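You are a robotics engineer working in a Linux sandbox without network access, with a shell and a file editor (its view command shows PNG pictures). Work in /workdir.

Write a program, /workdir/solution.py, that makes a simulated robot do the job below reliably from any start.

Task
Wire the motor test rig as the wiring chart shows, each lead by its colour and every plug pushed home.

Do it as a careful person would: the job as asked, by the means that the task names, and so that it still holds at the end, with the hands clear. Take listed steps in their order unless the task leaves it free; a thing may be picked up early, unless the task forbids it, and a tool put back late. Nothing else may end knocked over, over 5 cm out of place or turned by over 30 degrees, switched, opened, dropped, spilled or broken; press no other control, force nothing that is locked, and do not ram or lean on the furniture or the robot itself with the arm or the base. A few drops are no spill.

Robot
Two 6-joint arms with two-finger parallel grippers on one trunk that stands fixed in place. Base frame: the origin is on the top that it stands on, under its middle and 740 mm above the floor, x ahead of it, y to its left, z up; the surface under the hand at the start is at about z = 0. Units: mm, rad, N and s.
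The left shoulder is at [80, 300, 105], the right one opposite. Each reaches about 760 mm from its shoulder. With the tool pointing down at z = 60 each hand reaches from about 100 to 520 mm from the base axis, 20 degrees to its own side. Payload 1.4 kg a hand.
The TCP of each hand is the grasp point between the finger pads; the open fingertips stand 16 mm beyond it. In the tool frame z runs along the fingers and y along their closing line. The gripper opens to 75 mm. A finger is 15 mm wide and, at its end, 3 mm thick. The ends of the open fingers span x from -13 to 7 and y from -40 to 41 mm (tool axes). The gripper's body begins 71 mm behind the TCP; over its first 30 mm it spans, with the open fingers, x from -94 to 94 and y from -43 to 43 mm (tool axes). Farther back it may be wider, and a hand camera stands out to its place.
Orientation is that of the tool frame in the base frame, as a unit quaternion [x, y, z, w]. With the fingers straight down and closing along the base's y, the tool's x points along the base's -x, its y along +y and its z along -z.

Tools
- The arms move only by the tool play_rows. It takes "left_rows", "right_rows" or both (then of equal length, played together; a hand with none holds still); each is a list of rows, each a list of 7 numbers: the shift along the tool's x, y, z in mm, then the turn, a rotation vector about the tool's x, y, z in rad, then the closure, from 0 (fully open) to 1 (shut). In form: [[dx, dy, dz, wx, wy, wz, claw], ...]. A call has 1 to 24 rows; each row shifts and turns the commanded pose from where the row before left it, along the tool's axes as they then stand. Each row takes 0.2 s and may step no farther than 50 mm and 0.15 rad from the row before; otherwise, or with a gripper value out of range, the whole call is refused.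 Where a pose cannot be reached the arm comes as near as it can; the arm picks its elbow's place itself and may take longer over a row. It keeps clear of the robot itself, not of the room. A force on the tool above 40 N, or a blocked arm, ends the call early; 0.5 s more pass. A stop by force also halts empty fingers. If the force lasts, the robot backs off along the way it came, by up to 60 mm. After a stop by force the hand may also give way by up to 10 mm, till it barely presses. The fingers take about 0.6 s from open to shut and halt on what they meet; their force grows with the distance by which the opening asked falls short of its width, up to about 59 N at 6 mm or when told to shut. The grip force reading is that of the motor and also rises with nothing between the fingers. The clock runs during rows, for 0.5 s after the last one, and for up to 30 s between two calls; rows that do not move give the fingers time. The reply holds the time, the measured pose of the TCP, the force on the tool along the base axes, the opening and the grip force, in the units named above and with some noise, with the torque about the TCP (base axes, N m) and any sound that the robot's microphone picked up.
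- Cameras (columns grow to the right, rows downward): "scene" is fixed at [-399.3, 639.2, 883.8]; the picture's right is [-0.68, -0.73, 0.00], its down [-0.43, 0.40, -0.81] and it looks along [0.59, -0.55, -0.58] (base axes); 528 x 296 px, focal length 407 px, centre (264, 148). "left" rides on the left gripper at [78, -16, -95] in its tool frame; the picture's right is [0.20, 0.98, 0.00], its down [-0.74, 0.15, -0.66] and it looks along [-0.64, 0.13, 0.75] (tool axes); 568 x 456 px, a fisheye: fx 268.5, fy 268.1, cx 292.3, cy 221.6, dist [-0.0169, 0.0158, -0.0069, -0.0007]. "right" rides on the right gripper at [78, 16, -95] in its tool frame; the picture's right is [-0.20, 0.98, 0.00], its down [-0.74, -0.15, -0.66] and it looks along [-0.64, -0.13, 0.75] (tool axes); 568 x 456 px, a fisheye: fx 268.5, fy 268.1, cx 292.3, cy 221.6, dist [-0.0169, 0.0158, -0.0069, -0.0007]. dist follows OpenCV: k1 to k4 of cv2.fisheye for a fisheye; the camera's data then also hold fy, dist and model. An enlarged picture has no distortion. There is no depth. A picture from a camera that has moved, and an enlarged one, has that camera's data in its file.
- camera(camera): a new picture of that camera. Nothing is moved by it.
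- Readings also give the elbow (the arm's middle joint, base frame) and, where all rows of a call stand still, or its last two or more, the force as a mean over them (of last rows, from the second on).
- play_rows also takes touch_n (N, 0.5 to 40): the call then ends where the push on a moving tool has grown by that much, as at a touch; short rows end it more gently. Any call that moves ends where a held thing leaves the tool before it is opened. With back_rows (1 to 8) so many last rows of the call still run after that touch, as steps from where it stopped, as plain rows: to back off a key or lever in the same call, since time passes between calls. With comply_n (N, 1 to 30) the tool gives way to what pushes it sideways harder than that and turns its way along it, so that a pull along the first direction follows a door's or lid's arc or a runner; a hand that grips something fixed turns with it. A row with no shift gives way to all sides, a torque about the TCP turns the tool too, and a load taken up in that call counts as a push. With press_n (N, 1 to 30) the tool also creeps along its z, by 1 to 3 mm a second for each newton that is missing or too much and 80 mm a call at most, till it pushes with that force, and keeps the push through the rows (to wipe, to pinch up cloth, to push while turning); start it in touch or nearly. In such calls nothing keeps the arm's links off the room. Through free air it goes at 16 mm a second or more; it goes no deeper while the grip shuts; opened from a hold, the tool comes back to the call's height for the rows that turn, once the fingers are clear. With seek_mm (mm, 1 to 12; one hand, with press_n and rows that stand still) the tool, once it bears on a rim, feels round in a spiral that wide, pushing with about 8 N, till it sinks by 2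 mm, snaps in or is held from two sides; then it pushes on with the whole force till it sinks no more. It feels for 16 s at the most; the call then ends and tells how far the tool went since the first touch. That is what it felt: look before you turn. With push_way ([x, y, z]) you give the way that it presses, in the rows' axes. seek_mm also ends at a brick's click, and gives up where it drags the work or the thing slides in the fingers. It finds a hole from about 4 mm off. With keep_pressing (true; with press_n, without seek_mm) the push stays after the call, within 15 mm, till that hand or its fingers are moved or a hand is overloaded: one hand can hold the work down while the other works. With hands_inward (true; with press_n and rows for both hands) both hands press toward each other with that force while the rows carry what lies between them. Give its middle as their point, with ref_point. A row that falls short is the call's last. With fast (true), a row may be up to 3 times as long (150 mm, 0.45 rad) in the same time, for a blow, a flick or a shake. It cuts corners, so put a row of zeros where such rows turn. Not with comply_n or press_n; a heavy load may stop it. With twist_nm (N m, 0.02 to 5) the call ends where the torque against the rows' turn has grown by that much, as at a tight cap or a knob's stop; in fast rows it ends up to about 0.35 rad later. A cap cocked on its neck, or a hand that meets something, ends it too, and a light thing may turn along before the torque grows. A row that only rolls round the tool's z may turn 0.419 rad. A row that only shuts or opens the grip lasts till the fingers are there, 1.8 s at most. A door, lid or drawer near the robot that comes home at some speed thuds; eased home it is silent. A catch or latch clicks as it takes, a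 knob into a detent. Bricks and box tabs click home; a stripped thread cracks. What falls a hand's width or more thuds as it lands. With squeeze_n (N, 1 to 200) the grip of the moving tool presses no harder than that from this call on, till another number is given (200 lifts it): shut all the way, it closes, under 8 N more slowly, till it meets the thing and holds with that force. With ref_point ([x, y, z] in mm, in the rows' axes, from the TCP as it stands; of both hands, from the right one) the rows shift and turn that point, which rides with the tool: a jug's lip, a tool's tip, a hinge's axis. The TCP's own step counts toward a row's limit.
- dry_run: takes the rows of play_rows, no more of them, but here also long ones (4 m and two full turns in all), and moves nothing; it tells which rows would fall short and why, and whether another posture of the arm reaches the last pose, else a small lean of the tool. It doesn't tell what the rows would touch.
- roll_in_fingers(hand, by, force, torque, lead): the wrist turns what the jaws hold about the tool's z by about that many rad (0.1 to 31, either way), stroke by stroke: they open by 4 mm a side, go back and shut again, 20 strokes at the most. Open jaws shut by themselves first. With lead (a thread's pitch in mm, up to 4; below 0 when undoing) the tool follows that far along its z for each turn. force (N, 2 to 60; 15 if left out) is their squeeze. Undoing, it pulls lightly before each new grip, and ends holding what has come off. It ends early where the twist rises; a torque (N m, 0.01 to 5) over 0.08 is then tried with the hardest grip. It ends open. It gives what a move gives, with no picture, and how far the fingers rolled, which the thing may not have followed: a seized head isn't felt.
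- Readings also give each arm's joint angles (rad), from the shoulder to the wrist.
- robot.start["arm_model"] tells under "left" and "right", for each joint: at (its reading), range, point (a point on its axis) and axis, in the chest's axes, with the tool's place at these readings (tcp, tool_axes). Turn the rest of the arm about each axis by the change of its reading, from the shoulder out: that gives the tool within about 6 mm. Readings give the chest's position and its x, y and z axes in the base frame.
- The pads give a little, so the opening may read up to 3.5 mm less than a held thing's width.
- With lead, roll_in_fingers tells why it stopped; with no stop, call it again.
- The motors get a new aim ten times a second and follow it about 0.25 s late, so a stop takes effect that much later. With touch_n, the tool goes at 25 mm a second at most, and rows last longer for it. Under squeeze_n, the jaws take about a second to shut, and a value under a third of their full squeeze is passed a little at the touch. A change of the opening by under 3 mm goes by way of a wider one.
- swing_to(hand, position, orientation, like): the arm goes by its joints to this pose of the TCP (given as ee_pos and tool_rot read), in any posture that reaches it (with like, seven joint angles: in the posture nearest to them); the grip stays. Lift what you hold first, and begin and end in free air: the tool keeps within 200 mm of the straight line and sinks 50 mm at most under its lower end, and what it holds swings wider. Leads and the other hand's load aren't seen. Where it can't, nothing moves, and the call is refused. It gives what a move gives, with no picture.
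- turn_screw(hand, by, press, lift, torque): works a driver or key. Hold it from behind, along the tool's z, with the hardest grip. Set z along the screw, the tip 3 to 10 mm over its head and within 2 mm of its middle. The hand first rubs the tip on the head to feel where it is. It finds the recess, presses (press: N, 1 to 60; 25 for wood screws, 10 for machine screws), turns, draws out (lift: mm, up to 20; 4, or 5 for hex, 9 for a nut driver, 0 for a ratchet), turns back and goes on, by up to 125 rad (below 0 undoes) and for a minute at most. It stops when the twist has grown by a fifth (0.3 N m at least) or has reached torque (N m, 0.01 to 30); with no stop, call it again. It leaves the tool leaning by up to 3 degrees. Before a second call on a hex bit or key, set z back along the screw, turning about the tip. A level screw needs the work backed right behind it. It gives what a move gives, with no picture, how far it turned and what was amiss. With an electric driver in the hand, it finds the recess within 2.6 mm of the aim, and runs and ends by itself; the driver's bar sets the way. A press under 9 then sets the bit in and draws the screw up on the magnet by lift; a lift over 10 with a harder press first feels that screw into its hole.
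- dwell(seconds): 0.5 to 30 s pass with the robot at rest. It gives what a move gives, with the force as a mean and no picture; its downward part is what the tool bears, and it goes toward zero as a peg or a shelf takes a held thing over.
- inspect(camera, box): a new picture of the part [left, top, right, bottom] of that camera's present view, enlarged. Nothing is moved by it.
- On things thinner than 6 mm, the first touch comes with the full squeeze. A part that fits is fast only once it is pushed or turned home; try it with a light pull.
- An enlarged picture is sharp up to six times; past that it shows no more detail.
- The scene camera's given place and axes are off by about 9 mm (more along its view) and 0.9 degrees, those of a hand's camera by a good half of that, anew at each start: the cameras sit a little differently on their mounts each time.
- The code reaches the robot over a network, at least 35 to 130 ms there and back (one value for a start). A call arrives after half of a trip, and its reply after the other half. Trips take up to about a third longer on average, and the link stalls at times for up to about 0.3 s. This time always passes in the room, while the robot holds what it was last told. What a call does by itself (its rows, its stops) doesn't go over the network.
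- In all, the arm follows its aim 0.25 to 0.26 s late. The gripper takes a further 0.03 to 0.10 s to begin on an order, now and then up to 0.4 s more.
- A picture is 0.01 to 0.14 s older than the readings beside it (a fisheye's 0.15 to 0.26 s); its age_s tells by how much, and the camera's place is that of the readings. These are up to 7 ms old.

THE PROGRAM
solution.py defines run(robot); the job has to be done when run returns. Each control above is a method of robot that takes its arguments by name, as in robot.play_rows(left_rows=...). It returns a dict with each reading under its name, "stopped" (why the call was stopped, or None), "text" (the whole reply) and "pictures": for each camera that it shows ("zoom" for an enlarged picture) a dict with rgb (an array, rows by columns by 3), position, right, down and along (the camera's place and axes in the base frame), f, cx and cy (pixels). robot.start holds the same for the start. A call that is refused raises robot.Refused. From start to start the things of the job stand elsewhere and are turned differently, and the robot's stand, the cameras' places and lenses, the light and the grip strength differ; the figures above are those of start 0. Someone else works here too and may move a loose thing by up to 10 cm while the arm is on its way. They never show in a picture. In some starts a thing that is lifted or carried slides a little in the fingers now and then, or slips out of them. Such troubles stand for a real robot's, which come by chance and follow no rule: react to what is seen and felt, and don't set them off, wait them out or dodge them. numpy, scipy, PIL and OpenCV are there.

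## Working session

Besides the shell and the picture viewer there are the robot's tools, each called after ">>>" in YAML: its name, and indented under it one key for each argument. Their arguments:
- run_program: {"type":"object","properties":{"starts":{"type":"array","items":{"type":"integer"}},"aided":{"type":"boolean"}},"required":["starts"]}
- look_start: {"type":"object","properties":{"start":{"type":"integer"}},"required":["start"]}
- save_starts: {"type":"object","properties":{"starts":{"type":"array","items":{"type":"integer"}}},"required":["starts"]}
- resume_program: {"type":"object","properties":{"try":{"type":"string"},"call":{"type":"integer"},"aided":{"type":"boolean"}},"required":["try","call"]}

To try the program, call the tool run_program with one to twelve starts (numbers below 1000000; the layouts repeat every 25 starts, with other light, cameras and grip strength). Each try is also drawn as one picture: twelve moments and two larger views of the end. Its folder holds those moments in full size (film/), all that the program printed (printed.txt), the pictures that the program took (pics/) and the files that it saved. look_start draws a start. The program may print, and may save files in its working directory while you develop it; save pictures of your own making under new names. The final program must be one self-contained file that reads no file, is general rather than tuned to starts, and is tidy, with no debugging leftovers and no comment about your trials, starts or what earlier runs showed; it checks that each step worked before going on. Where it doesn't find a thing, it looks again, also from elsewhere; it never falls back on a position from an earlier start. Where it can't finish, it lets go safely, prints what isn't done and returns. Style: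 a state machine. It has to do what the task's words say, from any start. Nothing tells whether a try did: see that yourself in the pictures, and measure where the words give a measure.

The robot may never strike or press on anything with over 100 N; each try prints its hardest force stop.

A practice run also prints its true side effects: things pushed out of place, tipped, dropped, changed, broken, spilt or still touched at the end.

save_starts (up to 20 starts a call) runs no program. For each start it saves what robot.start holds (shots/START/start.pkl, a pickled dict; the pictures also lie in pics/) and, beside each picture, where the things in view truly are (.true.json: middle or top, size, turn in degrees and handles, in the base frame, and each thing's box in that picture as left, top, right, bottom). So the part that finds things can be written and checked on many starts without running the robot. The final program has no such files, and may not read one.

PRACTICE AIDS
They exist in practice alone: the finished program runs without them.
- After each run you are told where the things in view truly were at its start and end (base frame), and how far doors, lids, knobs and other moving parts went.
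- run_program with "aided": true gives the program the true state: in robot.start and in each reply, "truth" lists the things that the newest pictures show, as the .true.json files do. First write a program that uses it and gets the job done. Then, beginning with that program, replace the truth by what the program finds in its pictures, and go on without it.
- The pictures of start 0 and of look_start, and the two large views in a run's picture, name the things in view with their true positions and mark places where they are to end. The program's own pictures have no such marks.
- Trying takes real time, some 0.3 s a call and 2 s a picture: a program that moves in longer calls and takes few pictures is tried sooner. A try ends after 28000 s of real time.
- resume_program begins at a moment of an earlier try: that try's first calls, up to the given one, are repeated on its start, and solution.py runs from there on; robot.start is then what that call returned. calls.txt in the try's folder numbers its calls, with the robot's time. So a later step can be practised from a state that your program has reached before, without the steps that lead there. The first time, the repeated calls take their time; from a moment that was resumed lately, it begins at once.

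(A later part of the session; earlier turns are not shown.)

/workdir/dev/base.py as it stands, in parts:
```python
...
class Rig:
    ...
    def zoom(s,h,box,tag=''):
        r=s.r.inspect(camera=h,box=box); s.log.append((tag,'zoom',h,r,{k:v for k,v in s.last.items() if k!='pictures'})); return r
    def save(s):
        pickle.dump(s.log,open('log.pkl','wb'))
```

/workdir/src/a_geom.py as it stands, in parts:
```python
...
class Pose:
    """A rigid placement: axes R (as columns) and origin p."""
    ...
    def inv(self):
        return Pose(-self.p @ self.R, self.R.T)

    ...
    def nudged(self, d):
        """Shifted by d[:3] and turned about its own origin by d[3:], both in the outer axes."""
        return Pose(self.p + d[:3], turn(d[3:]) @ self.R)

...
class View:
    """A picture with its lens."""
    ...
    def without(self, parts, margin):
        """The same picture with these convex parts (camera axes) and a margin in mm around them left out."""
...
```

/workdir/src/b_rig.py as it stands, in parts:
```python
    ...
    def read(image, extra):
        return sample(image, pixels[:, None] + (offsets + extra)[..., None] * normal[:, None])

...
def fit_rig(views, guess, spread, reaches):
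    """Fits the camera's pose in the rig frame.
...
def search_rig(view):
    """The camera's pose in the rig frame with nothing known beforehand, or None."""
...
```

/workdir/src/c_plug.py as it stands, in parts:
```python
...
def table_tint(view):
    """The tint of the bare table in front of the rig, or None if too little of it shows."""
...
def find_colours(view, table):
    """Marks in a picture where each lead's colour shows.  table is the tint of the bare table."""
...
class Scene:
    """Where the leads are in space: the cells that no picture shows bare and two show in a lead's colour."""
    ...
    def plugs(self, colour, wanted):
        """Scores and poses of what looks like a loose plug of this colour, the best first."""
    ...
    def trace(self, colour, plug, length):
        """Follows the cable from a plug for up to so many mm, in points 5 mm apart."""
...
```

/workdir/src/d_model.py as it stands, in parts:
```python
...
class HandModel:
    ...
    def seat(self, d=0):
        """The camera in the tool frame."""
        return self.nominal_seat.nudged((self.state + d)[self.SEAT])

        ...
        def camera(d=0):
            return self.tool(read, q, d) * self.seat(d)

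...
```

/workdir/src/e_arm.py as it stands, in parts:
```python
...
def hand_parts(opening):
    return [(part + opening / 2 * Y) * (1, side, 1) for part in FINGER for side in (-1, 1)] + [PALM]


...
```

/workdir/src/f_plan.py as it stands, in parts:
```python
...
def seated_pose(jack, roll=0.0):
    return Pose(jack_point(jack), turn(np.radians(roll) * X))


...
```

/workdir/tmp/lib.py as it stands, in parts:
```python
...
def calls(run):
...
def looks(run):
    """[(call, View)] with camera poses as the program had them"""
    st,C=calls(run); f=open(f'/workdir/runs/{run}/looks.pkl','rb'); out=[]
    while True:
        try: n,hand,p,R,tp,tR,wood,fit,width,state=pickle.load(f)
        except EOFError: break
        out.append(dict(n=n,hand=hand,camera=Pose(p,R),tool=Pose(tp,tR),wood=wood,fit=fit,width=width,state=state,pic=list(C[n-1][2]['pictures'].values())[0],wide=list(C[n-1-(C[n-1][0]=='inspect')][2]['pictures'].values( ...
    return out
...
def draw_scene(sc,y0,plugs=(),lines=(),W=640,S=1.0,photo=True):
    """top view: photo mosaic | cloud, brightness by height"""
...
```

>>> run_program:
  starts: [205,206,207,208,209,210,211,212,213,214,215,216]
  aided: false

```text
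start 205: the program ran to its end; ended at 1074 s after 809 calls; force stops 0; side effects: none; picture: runs/029_start205/film.png
truly, at the start (base frame, mm): red lead middle [221.0, 125.0, 3.0]; red plug middle [345.0, 111.0, 6.0], turned -110.0 degrees; red plug middle [324.0, 55.0, 6.0], turned -110.0 degrees; black lead middle [208.0, 270.0, 3.0]; black plug middle [323.0, 224.0, 6.0], turned -126.0 degrees; black plug middle [288.0, 175.0, 6.0], turned -126.0 degrees; orange lead middle [288.0, 19.0, 3.0]; orange plug middle [378.0, 3.0, 6.0], turned -119.0 degrees; orange plug middle [349.0, -49.0, 6.0], turned -119.0 degrees; yellow lead middle [243.0, -387.0, 3.0]; yellow plug middle [351.0, -350.0, 6.0], turned -86.0 degrees; yellow plug middle [355.0, -410.0, 6.0], turned -86.0 degrees; blue lead middle [270.0, -135.0, 3.0]; blue plug middle [381.0, -91.0, 6.0], turned -83.0 degrees; blue plug middle [388.0, -151.0, 6.0], turned -83.0 degrees; green lead middle [271.0, -293.0, 3.0]
truly, at the end (base frame, mm): red lead middle [347.0, 95.0, 24.0]; red plug middle [434.0, 245.0, 46.0], turned -90.0 degrees; red plug middle [434.0, -21.0, 46.0], turned -90.0 degrees; black lead middle [347.0, 74.0, 33.0]; black plug middle [434.0, -61.0, 46.0], turned -90.0 degrees; black plug middle [434.0, 205.0, 46.0], turned -90.0 degrees; orange lead middle [350.0, 79.0, 25.0]; orange plug middle [430.0, 117.0, 46.0], turned -90.0 degrees; orange plug middle [430.0, 27.0, 46.0], turned -90.0 degrees; yellow lead middle [337.0, -226.0, 24.0]; yellow plug middle [434.0, -127.0, 46.0], turned -89.0 degrees; yellow plug middle [434.0, -325.0, 46.0], turned -90.0 degrees; blue lead middle [347.0, -260.0, 27.0]; blue plug middle [434.0, -167.0, 46.0], turned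 -91.0 degrees; blue plug middle [433.0, -405.0, 46.0], turned -91.0 degrees; green lead middle [361.0, -243.0, 28.0]

start 206: the program ran to its end; ended at 959 s after 708 calls; force stops 2, the hardest at 40 N; side effects: none; picture: runs/029_start206/film.png
truly, at the start (base frame, mm): red lead middle [280.0, 114.0, 3.0]; red plug middle [404.0, 116.0, 6.0], turned -103.0 degrees; red plug middle [391.0, 58.0, 6.0], turned -103.0 degrees; black lead middle [230.0, 235.0, 3.0]; black plug middle [355.0, 240.0, 6.0], turned -102.0 degrees; black plug middle [342.0, 181.0, 6.0], turned -102.0 degrees; orange lead middle [300.0, -71.0, 3.0]; orange plug middle [357.0, 1.0, 6.0], turned -58.0 degrees; orange plug middle [389.0, -50.0, 6.0], turned -58.0 degrees; yellow lead middle [297.0, -315.0, 3.0]; yellow plug middle [411.0, -306.0, 6.0], turned -101.0 degrees; yellow plug middle [400.0, -365.0, 6.0], turned -101.0 degrees; blue lead middle [301.0, -156.0, 3.0]; blue plug middle [404.0, -96.0, 6.0], turned -74.0 degrees; blue plug middle [420.0, -153.0, 6.0], turned -74.0 degrees; green lead middle [286.0, -239.0, 3.0]
truly, at the end (base frame, mm): red lead middle [343.0, 92.0, 25.0]; red plug middle [434.0, 245.0, 46.0], turned -89.0 degrees; red plug middle [434.0, -21.0, 45.0], turned -91.0 degrees; black lead middle [339.0, 77.0, 24.0]; black plug middle [434.0, 205.0, 46.0], turned -90.0 degrees; black plug middle [434.0, -61.0, 46.0], turned -90.0 degrees; orange lead middle [356.0, 89.0, 22.0]; orange plug middle [430.0, 118.0, 46.0], turned -90.0 degrees; orange plug middle [430.0, 27.0, 46.0], turned -90.0 degrees; yellow lead middle [344.0, -245.0, 25.0]; yellow plug middle [434.0, -127.0, 46.0], turned -90.0 degrees; yellow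 plug middle [434.0, -325.0, 46.0], turned -90.0 degrees; blue lead middle [338.0, -286.0, 24.0]; blue plug middle [434.0, -167.0, 46.0], turned -90.0 degrees; blue plug middle [434.0, -405.0, 46.0], turned -91.0 degrees; green lead middle [347.0, -283.0, 20.0]

start 207: the program ran to its end; ended at 888 s after 661 calls; force stops 0; side effects: none; picture: runs/029_start207/film.png
truly, at the start (base frame, mm): red lead middle [241.0, -57.0, 3.0]; red plug middle [326.0, 34.0, 6.0], turned -57.0 degrees; red plug middle [358.0, -17.0, 6.0], turned -57.0 degrees; black lead middle [279.0, 71.0, 3.0]; black plug middle [383.0, 139.0, 6.0], turned -71.0 degrees; black plug middle [403.0, 82.0, 6.0], turned -71.0 degrees; orange lead middle [253.0, -128.0, 6.0]; orange plug middle [335.0, -96.0, 6.0], turned -90.0 degrees; orange plug middle [343.0, -155.0, 6.0], turned -89.0 degrees; yellow lead middle [248.0, -395.0, 5.0]; yellow plug middle [355.0, -423.0, 6.0], turned -122.0 degrees; yellow plug middle [331.0, -477.0, 6.0], turned -119.0 degrees; blue lead middle [297.0, -153.0, 3.0]; blue plug middle [417.0, -167.0, 6.0], turned -111.0 degrees; blue plug middle [392.0, -222.0, 6.0], turned -105.0 degrees; green lead middle [309.0, -335.0, 4.0]
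truly, at the end (base frame, mm): red lead middle [337.0, 8.0, 23.0]; red plug middle [434.0, 145.0, 46.0], turned -90.0 degrees; red plug middle [434.0, -121.0, 46.0], turned -90.0 degrees; black lead middle [350.0, -5.0, 39.0]; black plug middle [434.0, -161.0, 46.0], turned -91.0 degrees; black plug middle [434.0, 105.0, 46.0], turned -91.0 degrees; orange lead middle [347.0, -27.0, 30.0]; orange plug middle [430.0, 17.0, 46.0], turned -90.0 degrees; orange plug middle [430.0, -73.0, 46.0], turned -90.0 degrees; yellow lead middle [341.0, -335.0, 26.0]; yellow plug middle [434.0, -227.0, 46.0], turned -90.0 degrees; yellow plug middle [434.0, -425.0, 46.0], turned -90.0 degrees; blue lead middle [339.0, -378.0, 25.0]; blue plug middle [434.0, -267.0, 46.0], turned -90.0 degrees; blue plug middle [434.0, -505.0, 46.0], turned -90.0 degrees; green lead middle [338.0, -386.0, 23.0]

start 208: the program did not end by itself; ended at 1452 s after 1138 calls; force stops 0; side effects: none; picture: runs/029_start208/film.png
truly, at the start (base frame, mm): red lead middle [224.0, 123.0, 3.0]; red plug middle [347.0, 102.0, 6.0], turned -115.0 degrees; red plug middle [321.0, 47.0, 6.0], turned -115.0 degrees; black lead middle [253.0, 200.0, 3.0]; black plug middle [377.0, 203.0, 6.0], turned -101.0 degrees; black plug middle [365.0, 144.0, 6.0], turned -101.0 degrees; orange lead middle [294.0, -60.0, 3.0]; orange plug middle [381.0, -30.0, 6.0], turned -90.0 degrees; orange plug middle [380.0, -90.0, 6.0], turned -90.0 degrees; yellow lead middle [289.0, -435.0, 3.0]; yellow plug middle [382.0, -368.0, 6.0], turned -70.0 degrees; yellow plug middle [403.0, -425.0, 6.0], turned -70.0 degrees; blue lead middle [292.0, -186.0, 3.0]; blue plug middle [400.0,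 -133.0, 6.0], turned -79.0 degrees; blue plug middle [409.0, -193.0, 6.0], turned -78.0 degrees; green lead middle [205.0, -235.0, 4.0]
truly, at the end (base frame, mm): red lead middle [340.0, 57.0, 24.0]; red plug middle [434.0, 195.0, 46.0], turned -90.0 degrees; red plug middle [434.0, -71.0, 46.0], turned -90.0 degrees; black lead middle [340.0, 30.0, 24.0]; black plug middle [434.0, 155.0, 46.0], turned -90.0 degrees; black plug middle [434.0, -111.0, 46.0], turned -90.0 degrees; orange lead middle [350.0, 21.0, 24.0]; orange plug middle [430.0, 68.0, 46.0], turned -90.0 degrees; orange plug middle [430.0, -23.0, 46.0], turned -90.0 degrees; yellow lead middle [340.0, -287.0, 29.0]; yellow plug middle [434.0, -177.0, 46.0], turned -90.0 degrees; yellow plug middle [434.0, -375.0, 46.0], turned -90.0 degrees; blue lead middle [337.0, -329.0, 29.0]; blue plug middle [434.0, -217.0, 46.0], turned -90.0 degrees; green lead middle [309.0, -214.0, 19.0]; green plug middle [434.0, -257.0, 46.0], turned -90.0 degrees

start 209: the program ran to its end; ended at 872 s after 634 calls; force stops 0; side effects: none; picture: runs/029_start209/film.png
truly, at the start (base frame, mm): red lead middle [263.0, 195.0, 3.0]; red plug middle [373.0, 253.0, 6.0], turned -76.0 degrees; red plug middle [388.0, 194.0, 6.0], turned -76.0 degrees; black lead middle [255.0, 329.0, 3.0]; black plug middle [376.0, 359.0, 6.0], turned -90.0 degrees; black plug middle [376.0, 299.0, 6.0], turned -90.0 degrees; orange lead middle [282.0, 63.0, 3.0]; orange plug middle [364.0, 104.0, 6.0], turned -83.0 degrees; orange plug middle [371.0, 44.0, 6.0], turned -83.0 degrees; yellow lead middle [269.0, -232.0, 3.0]; yellow plug middle [380.0, -203.0, 6.0], turned -90.0 degrees; yellow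 plug middle [380.0, -263.0, 6.0], turned -90.0 degrees; blue lead middle [280.0, -41.0, 3.0]; blue plug middle [395.0, -9.0, 6.0], turned -89.0 degrees; blue plug middle [396.0, -69.0, 6.0], turned -89.0 degrees; green lead middle [241.0, -152.0, 3.0]
truly, at the end (base frame, mm): red lead middle [339.0, 211.0, 24.0]; red plug middle [434.0, 345.0, 46.0], turned -90.0 degrees; red plug middle [434.0, 79.0, 46.0], turned -91.0 degrees; black lead middle [338.0, 166.0, 25.0]; black plug middle [434.0, 305.0, 46.0], turned -90.0 degrees; black plug middle [434.0, 39.0, 46.0], turned -90.0 degrees; orange lead middle [348.0, 179.0, 27.0]; orange plug middle [430.0, 217.0, 46.0], turned -90.0 degrees; orange plug middle [430.0, 127.0, 46.0], turned -90.0 degrees; yellow lead middle [342.0, -136.0, 25.0]; yellow plug middle [434.0, -27.0, 46.0], turned -90.0 degrees; yellow plug middle [434.0, -225.0, 46.0], turned -90.0 degrees; blue lead middle [338.0, -181.0, 26.0]; blue plug middle [434.0, -67.0, 46.0], turned -90.0 degrees; blue plug middle [434.0, -305.0, 46.0], turned -90.0 degrees; green lead middle [339.0, -189.0, 22.0]

start 210: the program ran to its end; ended at 980 s after 716 calls; force stops 0; side effects: none; picture: runs/029_start210/film.png
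truly, at the start (base frame, mm): red lead middle [283.0, 3.0, 3.0]; red plug middle [399.0, 49.0, 6.0], turned -82.0 degrees; red plug middle [407.0, -10.0, 6.0], turned -82.0 degrees; black lead middle [200.0, 124.0, 3.0]; black plug middle [325.0, 125.0, 6.0], turned -104.0 degrees; black plug middle [310.0, 66.0, 6.0], turned -104.0 degrees; orange lead middle [284.0, -101.0, 3.0]; orange plug middle [373.0, -79.0, 6.0], turned -95.0 degrees; orange plug middle [368.0, -138.0, 6.0], turned -95.0 degrees; yellow lead middle [300.0, -507.0, 3.0]; yellow plug middle [407.0, -468.0, 6.0], turned -85.0 degrees; yellow plug middle [412.0, -528.0, 6.0], turned -85.0 degrees; blue lead middle [225.0, -214.0, 3.0]; blue plug middle [341.0, -186.0, 6.0], turned -91.0 degrees; blue plug middle [340.0, -246.0, 6.0], turned -91.0 degrees; green lead middle [268.0, -293.0, 3.0]
truly, at the end (base frame, mm): red lead middle [340.0, 14.0, 21.0]; red plug middle [434.0, 145.0, 46.0], turned -90.0 degrees; red plug middle [434.0, -121.0, 46.0], turned -90.0 degrees; black lead middle [337.0, -27.0, 25.0]; black plug middle [434.0, 105.0, 46.0], turned -89.0 degrees; black plug middle [434.0, -161.0, 46.0], turned -90.0 degrees; orange lead middle [350.0, -26.0, 23.0]; orange plug middle [430.0, 18.0, 46.0], turned -90.0 degrees; orange plug middle [430.0, -73.0, 46.0], turned -90.0 degrees; yellow lead middle [337.0, -334.0, 25.0]; yellow plug middle [434.0, -227.0, 46.0], turned -89.0 degrees; yellow plug middle [434.0, -425.0, 46.0], turned -90.0 degrees; blue lead middle [337.0, -387.0, 27.0]; blue plug middle [434.0, -267.0, 46.0], turned -90.0 degrees; green lead middle [342.0, -373.0, 25.0]; green plug middle [434.0, -307.0, 46.0], turned -90.0 degrees

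start 211: the program ran to its end; ended at 1024 s after 750 calls; force stops 0; side effects: none; picture: runs/029_start211/film.png
truly, at the start (base frame, mm): red lead middle [202.0, 82.0, 3.0]; red plug middle [288.0, 172.0, 6.0], turned -57.0 degrees; red plug middle [320.0, 122.0, 6.0], turned -57.0 degrees; black lead middle [297.0, 216.0, 3.0]; black plug middle [412.0, 259.0, 6.0], turned -80.0 degrees; black plug middle [422.0, 200.0, 6.0], turned -80.0 degrees; orange lead middle [315.0, 45.0, 3.0]; orange plug middle [405.0, 59.0, 6.0], turned -100.0 degrees; orange plug middle [394.0, 0.0, 6.0], turned -100.0 degrees; yellow lead middle [237.0, -344.0, 3.0]; yellow plug middle [327.0, -273.0, 6.0], turned -67.0 degrees; yellow plug middle [350.0, -328.0, 6.0], turned -67.0 degrees; blue lead middle [233.0, -63.0, 3.0]; blue plug middle [353.0, -54.0, 6.0], turned -101.0 degrees; blue plug middle [341.0, -113.0, 6.0], turned -101.0 degrees; green lead middle [290.0, -177.0, 3.0]
truly, at the end (base frame, mm): red lead middle [337.0, 160.0, 23.0]; red plug middle [434.0, 295.0, 46.0], turned -89.0 degrees; red plug middle [434.0, 29.0, 46.0], turned -90.0 degrees; black lead middle [343.0, 125.0, 24.0]; black plug middle [434.0, 255.0, 46.0], turned -90.0 degrees; black plug middle [434.0, -11.0, 46.0], turned -90.0 degrees; orange lead middle [350.0, 121.0, 23.0]; orange plug middle [430.0, 167.0, 46.0], turned -90.0 degrees; orange plug middle [430.0, 77.0, 46.0], turned -90.0 degrees; yellow lead middle [340.0, -191.0, 26.0]; yellow plug middle [434.0, -77.0, 46.0], turned -90.0 degrees; yellow plug middle [434.0, -275.0, 46.0], turned -90.0 degrees; blue lead middle [340.0, -225.0, 25.0]; blue plug middle [434.0, -117.0, 46.0], turned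 -90.0 degrees; blue plug middle [434.0, -355.0, 46.0], turned -91.0 degrees; green lead middle [342.0, -221.0, 22.0]

start 212: the program ran to its end; ended at 1133 s after 830 calls; force stops 0; side effects: none; picture: runs/029_start212/film.png
truly, at the start (base frame, mm): red lead middle [291.0, -46.0, 3.0]; red plug middle [393.0, 10.0, 6.0], turned -64.0 degrees; red plug middle [419.0, -44.0, 6.0], turned -64.0 degrees; black lead middle [186.0, 183.0, 3.0]; black plug middle [302.0, 139.0, 6.0], turned -125.0 degrees; black plug middle [267.0, 89.0, 6.0], turned -125.0 degrees; orange lead middle [300.0, -142.0, 3.0]; orange plug middle [357.0, -71.0, 6.0], turned -58.0 degrees; orange plug middle [389.0, -122.0, 6.0], turned -58.0 degrees; yellow lead middle [294.0, -504.0, 3.0]; yellow plug middle [406.0, -478.0, 6.0], turned -92.0 degrees; yellow plug middle [403.0, -538.0, 6.0], turned -92.0 degrees; blue lead middle [292.0, -218.0, 3.0]; blue plug middle [407.0, -175.0, 6.0], turned -91.0 degrees; blue plug middle [406.0, -235.0, 6.0], turned -90.0 degrees; green lead middle [264.0, -311.0, 3.0]
truly, at the end (base frame, mm): red lead middle [339.0, 19.0, 24.0]; red plug middle [434.0, 145.0, 46.0], turned -90.0 degrees; red plug middle [434.0, -121.0, 46.0], turned -90.0 degrees; black lead middle [337.0, -28.0, 25.0]; black plug middle [434.0, 105.0, 46.0], turned -89.0 degrees; black plug middle [434.0, -161.0, 46.0], turned -91.0 degrees; orange lead middle [348.0, -26.0, 26.0]; orange plug middle [430.0, 18.0, 46.0], turned -90.0 degrees; orange plug middle [430.0, -73.0, 46.0], turned -90.0 degrees; yellow lead middle [355.0, -339.0, 26.0]; yellow plug middle [434.0, -227.0, 46.0], turned -90.0 degrees; yellow plug middle [434.0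, -425.0, 46.0], turned -90.0 degrees; blue lead middle [367.0, -382.0, 25.0]; blue plug middle [434.0, -267.0, 46.0], turned 91.0 degrees; blue plug middle [434.0, -505.0, 46.0], turned 89.0 degrees; green lead middle [357.0, -368.0, 29.0]

start 213: the program ran to its end; ended at 872 s after 636 calls; force stops 0; side effects: none; picture: runs/029_start213/film.png
truly, at the start (base frame, mm): red lead middle [249.0, 168.0, 3.0]; red plug middle [372.0, 184.0, 6.0], turned -97.0 degrees; red plug middle [365.0, 124.0, 6.0], turned -97.0 degrees; black lead middle [215.0, 327.0, 3.0]; black plug middle [338.0, 307.0, 6.0], turned -113.0 degrees; black plug middle [314.0, 252.0, 6.0], turned -113.0 degrees; orange lead middle [282.0, 29.0, 3.0]; orange plug middle [360.0, 77.0, 6.0], turned -78.0 degrees; orange plug middle [373.0, 18.0, 6.0], turned -78.0 degrees; yellow lead middle [197.0, -243.0, 4.0]; yellow plug middle [300.0, -190.0, 6.0], turned -75.0 degrees; yellow plug middle [311.0, -254.0, 6.0], turned -81.0 degrees; blue lead middle [237.0, -113.0, 3.0]; blue plug middle [337.0, -47.0, 6.0], turned -71.0 degrees; blue plug middle [356.0, -103.0, 6.0], turned -71.0 degrees; green lead middle [291.0, -208.0, 3.0]
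truly, at the end (base frame, mm): red lead middle [338.0, 162.0, 23.0]; red plug middle [434.0, 295.0, 46.0], turned -90.0 degrees; red plug middle [434.0, 29.0, 46.0], turned -90.0 degrees; black lead middle [337.0, 121.0, 25.0]; black plug middle [434.0, 255.0, 46.0], turned -90.0 degrees; black plug middle [434.0, -11.0, 46.0], turned -90.0 degrees; orange lead middle [349.0, 121.0, 25.0]; orange plug middle [430.0, 168.0, 46.0], turned -90.0 degrees; orange plug middle [430.0, 77.0, 46.0], turned -90.0 degrees; yellow lead middle [337.0, -177.0, 25.0]; yellow plug middle [434.0, -77.0, 46.0], turned -90.0 degrees; yellow plug middle [434.0, -275.0, 46.0], turned -90.0 degrees; blue lead middle [348.0, -208.0, 30.0]; blue plug middle [434.0, -117.0, 46.0], turned -90.0 degrees; blue plug middle [434.0, -355.0, 46.0], turned -91.0 degrees; green lead middle [338.0, -235.0, 24.0]

start 214: the program ran to its end; ended at 917 s after 703 calls; force stops 0; side effects: none; picture: runs/029_start214/film.png
truly, at the start (base frame, mm): red lead middle [222.0, 100.0, 3.0]; red plug middle [345.0, 81.0, 6.0], turned -113.0 degrees; red plug middle [321.0, 25.0, 6.0], turned -113.0 degrees; black lead middle [279.0, 196.0, 3.0]; black plug middle [398.0, 231.0, 6.0], turned -87.0 degrees; black plug middle [401.0, 171.0, 6.0], turned -87.0 degrees; orange lead middle [331.0, -53.0, 3.0]; orange plug middle [417.0, -23.0, 6.0], turned -90.0 degrees; orange plug middle [417.0, -83.0, 6.0], turned -90.0 degrees; yellow lead middle [215.0, -395.0, 3.0]; yellow plug middle [322.0, -354.0, 6.0], turned -84.0 degrees; yellow plug middle [328.0, -413.0, 6.0], turned -84.0 degrees; blue lead middle [250.0, -102.0, 3.0]; blue plug middle [365.0, -137.0, 6.0],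 turned -122.0 degrees; blue plug middle [333.0, -188.0, 6.0], turned -122.0 degrees; green lead middle [275.0, -277.0, 3.0]
truly, at the end (base frame, mm): red lead middle [343.0, 57.0, 23.0]; red plug middle [434.0, 195.0, 46.0], turned -90.0 degrees; red plug middle [434.0, -71.0, 46.0], turned -90.0 degrees; black lead middle [337.0, 25.0, 25.0]; black plug middle [434.0, 155.0, 46.0], turned -90.0 degrees; black plug middle [434.0, -111.0, 46.0], turned -91.0 degrees; orange lead middle [350.0, 24.0, 24.0]; orange plug middle [430.0, 67.0, 46.0], turned -90.0 degrees; orange plug middle [430.0, -23.0, 46.0], turned -90.0 degrees; yellow lead middle [336.0, -278.0, 24.0]; yellow plug middle [434.0, -178.0, 46.0], turned -88.0 degrees; yellow plug middle [434.0, -375.0, 46.0], turned -90.0 degrees; blue lead middle [363.0, -304.0, 36.0]; blue plug middle [434.0, -217.0, 46.0], turned -90.0 degrees; blue plug middle [434.0, -455.0, 46.0], turned -91.0 degrees; green lead middle [380.0, -281.0, 41.0]

start 215: the program ran to its end; ended at 729 s after 576 calls; force stops 0; side effects: none; picture: runs/029_start215/film.png
truly, at the start (base frame, mm): red lead middle [214.0, 133.0, 3.0]; red plug middle [329.0, 180.0, 6.0], turned -81.0 degrees; red plug middle [338.0, 121.0, 6.0], turned -83.0 degrees; black lead middle [236.0, 287.0, 3.0]; black plug middle [360.0, 277.0, 6.0], turned -109.0 degrees; black plug middle [340.0, 220.0, 6.0], turned -109.0 degrees; orange lead middle [295.0, 67.0, 3.0]; orange plug middle [386.0, 60.0, 6.0], turned -113.0 degrees; orange plug middle [362.0, 5.0, 6.0], turned -113.0 degrees; yellow lead middle [226.0, -307.0, 3.0]; yellow plug middle [340.0, -291.0, 6.0], turned -98.0 degrees; yellow plug middle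 [332.0, -351.0, 6.0], turned -98.0 degrees; blue lead middle [286.0, -73.0, 3.0]; blue plug middle [405.0, -65.0, 6.0], turned -101.0 degrees; blue plug middle [394.0, -124.0, 6.0], turned -101.0 degrees; green lead middle [213.0, -223.0, 3.0]
truly, at the end (base frame, mm): red lead middle [339.0, 157.0, 23.0]; red plug middle [434.0, 295.0, 46.0], turned -90.0 degrees; red plug middle [434.0, 29.0, 46.0], turned -90.0 degrees; black lead middle [339.0, 131.0, 25.0]; black plug middle [434.0, 255.0, 46.0], turned -90.0 degrees; black plug middle [434.0, -11.0, 46.0], turned -90.0 degrees; orange lead middle [350.0, 120.0, 24.0]; orange plug middle [430.0, 167.0, 46.0], turned -90.0 degrees; orange plug middle [430.0, 77.0, 46.0], turned -90.0 degrees; yellow lead middle [338.0, -187.0, 26.0]; yellow plug middle [434.0, -77.0, 46.0], turned -89.0 degrees; yellow plug middle [434.0, -275.0, 46.0], turned -90.0 degrees; blue lead middle [397.0, -190.0, 42.0]; blue plug middle [434.0, -117.0, 46.0], turned -90.0 degrees; blue plug middle [434.0, -354.0, 46.0], turned -92.0 degrees; green lead middle [340.0, -222.0, 26.0]

start 216: the program ran to its end; ended at 1104 s after 804 calls; force stops 0; side effects: none; picture: runs/029_start216/film.png
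truly, at the start (base frame, mm): red lead middle [265.0, 41.0, 3.0]; red plug middle [381.0, 86.0, 6.0], turned -83.0 degrees; red plug middle [389.0, 26.0, 6.0], turned -83.0 degrees; black lead middle [261.0, 129.0, 3.0]; black plug middle [373.0, 183.0, 6.0], turned -78.0 degrees; black plug middle [385.0, 124.0, 6.0], turned -78.0 degrees; orange lead middle [250.0, -35.0, 3.0]; orange plug middle [341.0, -20.0, 6.0], turned -100.0 degrees; orange plug middle [330.0, -79.0, 6.0], turned -100.0 degrees; yellow lead middle [257.0, -390.0, 3.0]; yellow plug middle [365.0, -352.0, 6.0], turned -86.0 degrees; yellow plug middle [370.0, -412.0, 6.0], turned -86.0 degrees; blue lead middle [289.0, -172.0, 3.0]; blue plug middle [405.0, -143.0, 6.0], turned -91.0 degrees; blue plug middle [404.0, -203.0, 6.0], turned -91.0 degrees; green lead middle [250.0, -284.0, 3.0]
truly, at the end (base frame, mm): red lead middle [338.0, 61.0, 22.0]; red plug middle [434.0, 195.0, 46.0], turned -90.0 degrees; red plug middle [434.0, -71.0, 46.0], turned -90.0 degrees; black lead middle [348.0, 32.0, 26.0]; black plug middle [434.0, 155.0, 46.0], turned -90.0 degrees; black plug middle [434.0, -111.0, 46.0], turned -90.0 degrees; orange lead middle [350.0, 17.0, 25.0]; orange plug middle [430.0, 68.0, 46.0], turned -90.0 degrees; orange plug middle [430.0, -23.0, 46.0], turned -90.0 degrees; yellow lead middle [340.0, -288.0, 24.0]; yellow plug middle [434.0, -177.0, 46.0], turned -90.0 degrees; yellow plug middle [434.0, -375.0, 46.0], turned -90.0 degrees; blue lead middle [342.0, -340.0, 31.0]; blue plug middle [434.0, -217.0, 46.0], turned -90.0 degrees; blue plug middle [434.0, -455.0, 46.0], turned -90.0 degrees; green lead middle [342.0, -325.0, 25.0]
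```

```bash
cd /workdir; ls -la runs/029_start208 | cut -c25-; echo ---; tail -c 1500 runs/029_start208/printed.txt; echo ---; tail -12 runs/029_start208/calls.txt; ls runs/029_start208/pics | wc -l; for r in runs/029_start*; do echo -n "$(wc -c < $r/printed.txt) "; done
```

```text
nt    4096 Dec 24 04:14 .
nt    4096 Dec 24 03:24 ..
nt   23980 Jan  1  1970 calls.txt
nt    4096 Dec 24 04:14 film
nt 1521938 Jan  1  1970 film.png
nt   36864 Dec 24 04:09 pics
nt       0 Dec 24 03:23 printed.txt
nt  100768 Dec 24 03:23 solution.py
---
---
1127 1439.8 s play_rows
1128 1439.9 s camera
1129 1442.2 s play_rows
1130 1442.3 s camera
1131 1444.3 s play_rows
1132 1444.4 s camera
1133 1446.9 s play_rows
1134 1447.0 s camera
1135 1449.0 s play_rows
1136 1449.1 s camera
1137 1451.4 s play_rows
1138 1451.5 s camera
988
0 0 0 0 0 0 0 0 0 0 0 0 
```

View /workdir/runs/029_start208/film.png

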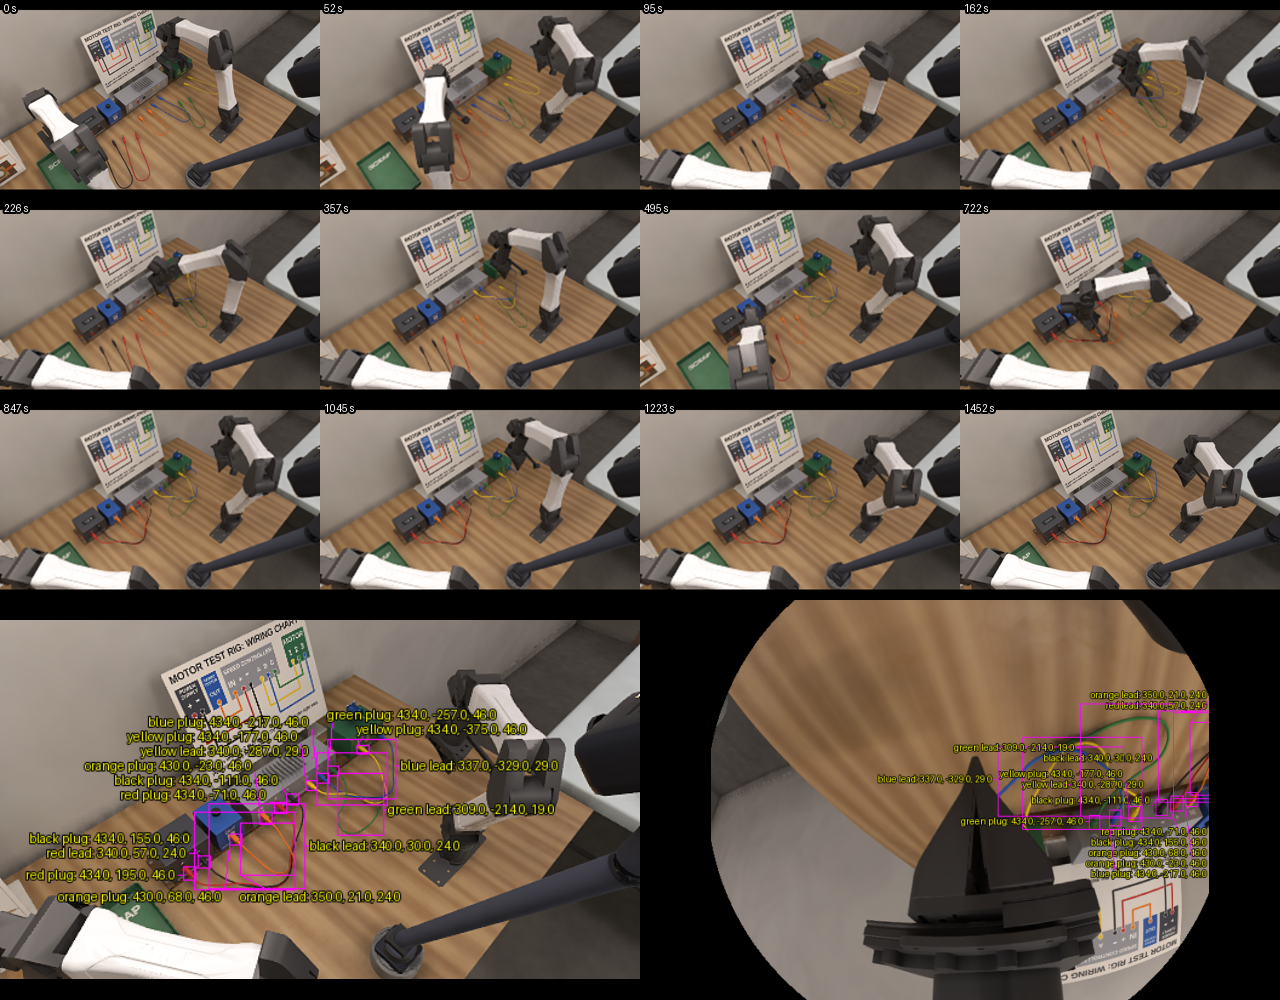

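```bash
cd /workdir && awk '$1>640{printf "%s", ($NF=="camera"?"c":($NF=="inspect"?"Z":"."))} $1>640 && $1%100==0{printf " %d\n",$1}' runs/029_start208/calls.txt; echo; python3 dev/sheet.py 029_start208 1128 1130 1132 1134 1136 1138 -c 3 -w 520 -t 0.35; cat runs/029_start208/pics/$(ls runs/029_start208/pics | sort -n | grep json | tail -1) | head -c 700; free -m | head -2
```

```text
.c.c.c.c.c.c.c.c.c.c.c.c.c.c.c.c.c.c.c.c.c.c.c.c.c.c.c.c.c.c 700
.c.c.c.c.c.c.c.c.c.c.c.c.c.c.c.c.c.c.c.c.c.c.c.c.c.c.c.c.c.c.c.c.c.c.c.c.c.c.c.c.c.c.c.c.c.c.c.c.c.c 800
.c.c.c.c.c.c.c.c.c.c.c.c.c.c.c.c.c.c.c.c.c.c.c.c.c.c.c.c.c.c.c.c.c.c.c.c.c.c.c.c.c.c.c.c.c.c.c.c.c.c 900
.c.c.c.c.c.c.c.c.c.c.c.c.c.c.c.c.c.c.c.c.c.c.c.c.c.c.c.c.c.c.c.c.c.c.c.c.c.c.c.c.c.c.c.c.c.c.c.c.c.c 1000
.c.c.c.c.c.c.c.c.c.c.c.c.c.c.c.c.c.c.c.c.c.c.c.c.c.c.c.c.c.c.c.c.c.c.c.c.c.c.c.c.c.c.c.c.c.c.c.c.c.c 1100
.c.c.c.c.c.c.c.c.c.c.c.c.c.c.c.c.c.c.c
{"position": [81.0, -397.7, 198.5], "right": [0.1462, 0.9892, -0.0007], "down": [0.5789, -0.0849, 0.811], "along": [0.8022, -0.1189, -0.5851], "f": 268.5, "cx": 292.3, "cy": 221.6, "fy": 268.1, "dist": [-0.0169, 0.0158, -0.0069, -0.0007], "model": "fisheye", "age_s": 0.202}               total        used        free      shared  buff/cache   available
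Mem:            3984         430        3547          13         260        3553
```

View /workdir/tmp/a.png

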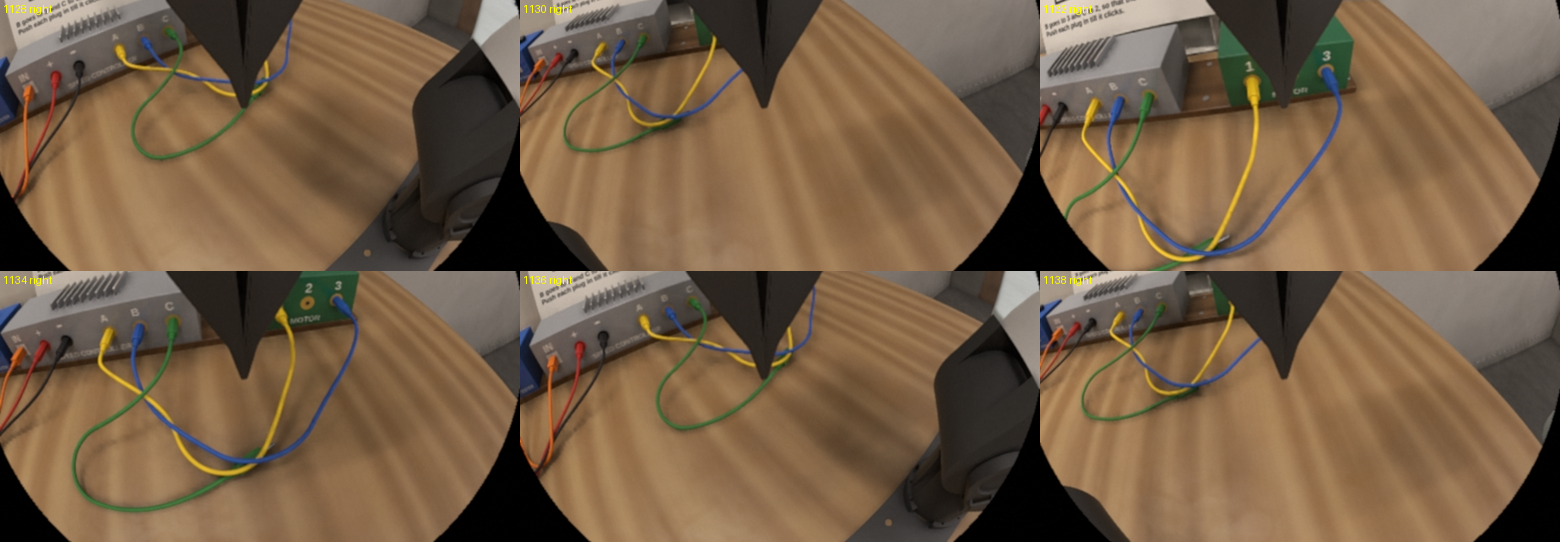

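```bash
cd /workdir && cat > tmp/t208.py <<'E'
exec(open('/workdir/tmp/lib.py').read())
exec(open('/workdir/src/f_plan.py').read())
import glob
run='029_start208'
files=sorted((f for f in glob.glob(f'runs/{run}/pics/*.png') if not os.path.basename(f).startswith('000')),key=lambda f:int(os.path.basename(f).split('_')[0]))
nums=[int(l.split()[0]) for l in open(f'runs/{run}/calls.txt') if l.split()[-1] in('camera','inspect')]; fs=dict(zip(nums,files))
l=[l for l in looks('026_start8') if l['hand']=='right'][-1]; seat=(l['tool'].inv()*l['camera']).inv()
def load(n):
    d=json.load(open(fs[n][:-4]+'.json')); d['rgb']=np.array(Image.open(fs[n]).convert('RGB')); v=View(d); v.rgb=d['rgb']
    v=v.without([seat(x) for x in hand_parts(0)],4.0); return v
corr=None
def place(v):
    global corr
    g=search_rig(v) if corr is None else None
    if g is None: g=(corr[0] if corr else Pose((-445,-195,0)))*v.as_read
    for sp,re in (([12]*3+[.05]*3,(12,8,5,3)),([4]*3+[.02]*3,(4,2,1.2))):
        nudge,w,d=fit_rig([v],g,np.diag(np.square(sp)),re); g=g.nudged(nudge)
    v.camera=g; v.n=len(d)
    if corr is None: corr=(g*v.as_read.inv(),)
    find_colours(v,table_tint(v)); return v
if __name__=='__main__':
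    print([ (n,'r' if 'right' in fs[n] else 'l' if 'left' in fs[n] else 'Z',int(json.load(open(fs[n][:-4]+'.json'))['position'][1])) for n in nums if 590<n<660])
    vs=[place(load(n)) for n in (1134,1132,1136,1138)]; print([(v.n,v.camera.p.round()) for v in vs])
    vs=[vs[1],vs[2],vs[3],vs[0]]; m=vs[0].camera.p[1]
    sc=Scene(vs,(-345,m-300,2),(3,m+300,95)); hits=sc.plugs('green',1)
    print([(round(s,2),p.p.round(),round(np.degrees(p.heading))) for s,p in hits], len(sc.trace('green',seated_pose('controller C'),430)), sc.trace('green',seated_pose('controller C'),430)[-1])
    a,b=draw_scene(sc,-330,[('green',p) for s,p in hits],[sc.trace('green',seated_pose('controller C'),430)],W=380,S=2); Image.fromarray(np.hstack([a,b])).save('tmp/a.png')
E
timeout 200 python3 tmp/t208.py
cat > dev/last_sheet.py <<'E'
# the last twelve close-ups of each try: last_sheet.py RUN out.png
import sys,glob,os
from PIL import Image, ImageDraw
runs=sorted(glob.glob(f'/workdir/runs/{sys.argv[1]}_start*'),key=lambda r:int(r.split('start')[1])); S=128; W=Image.new('RGB',(S*12,S*len(runs)))
for i,r in enumerate(runs):
    fs=sorted(glob.glob(r+'/pics/*zoom.png'),key=lambda f:int(os.path.basename(f).split('_')[0]))[-12:]
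    for j,f in enumerate(fs):
        im=Image.open(f).convert('RGB').rotate(180); w=im.width; im=im.crop((w//8,0,w*7//8,w*3//4)).resize((S,S),Image.LANCZOS); ImageDraw.Draw(im).text((2,2),r.split('start')[1],fill=(255,255,0)); W.paste(im,(j*S,i*S))
W.save(sys.argv[2])
E
python3 dev/last_sheet.py 029 tmp/b.png
```

```text
[(592, 'r', -322), (594, 'r', -188), (596, 'r', -418), (598, 'r', -403), (600, 'r', -70), (602, 'r', 27), (604, 'r', -164), (606, 'r', -146), (611, 'l', 104), (613, 'l', 160), (615, 'l', 12), (617, 'l', 185), (622, 'r', -277), (624, 'r', -142), (626, 'r', -419), (628, 'r', -355), (630, 'r', -301), (632, 'r', -167), (634, 'r', -399), (636, 'r', -380), (638, 'r', -305), (640, 'r', -166), (642, 'r', -398), (644, 'r', -383), (646, 'r', -302), (648, 'r', -165), (650, 'r', -399), (652, 'r', -382), (654, 'r', -303), (656, 'r', -168), (658, 'r', -399)]
[(56, array([-242., -518.,  202.])), (31, array([-195., -597.,  215.])), (86, array([-339., -374.,  217.])), (15, array([-359., -615.,  207.]))]
[(np.float64(0.26), array([ -72., -464.,   72.]), -169), (np.float64(0.23), array([ -14., -453.,   31.]), -55)] 22 [-111.46 -494.03   90.33]
```

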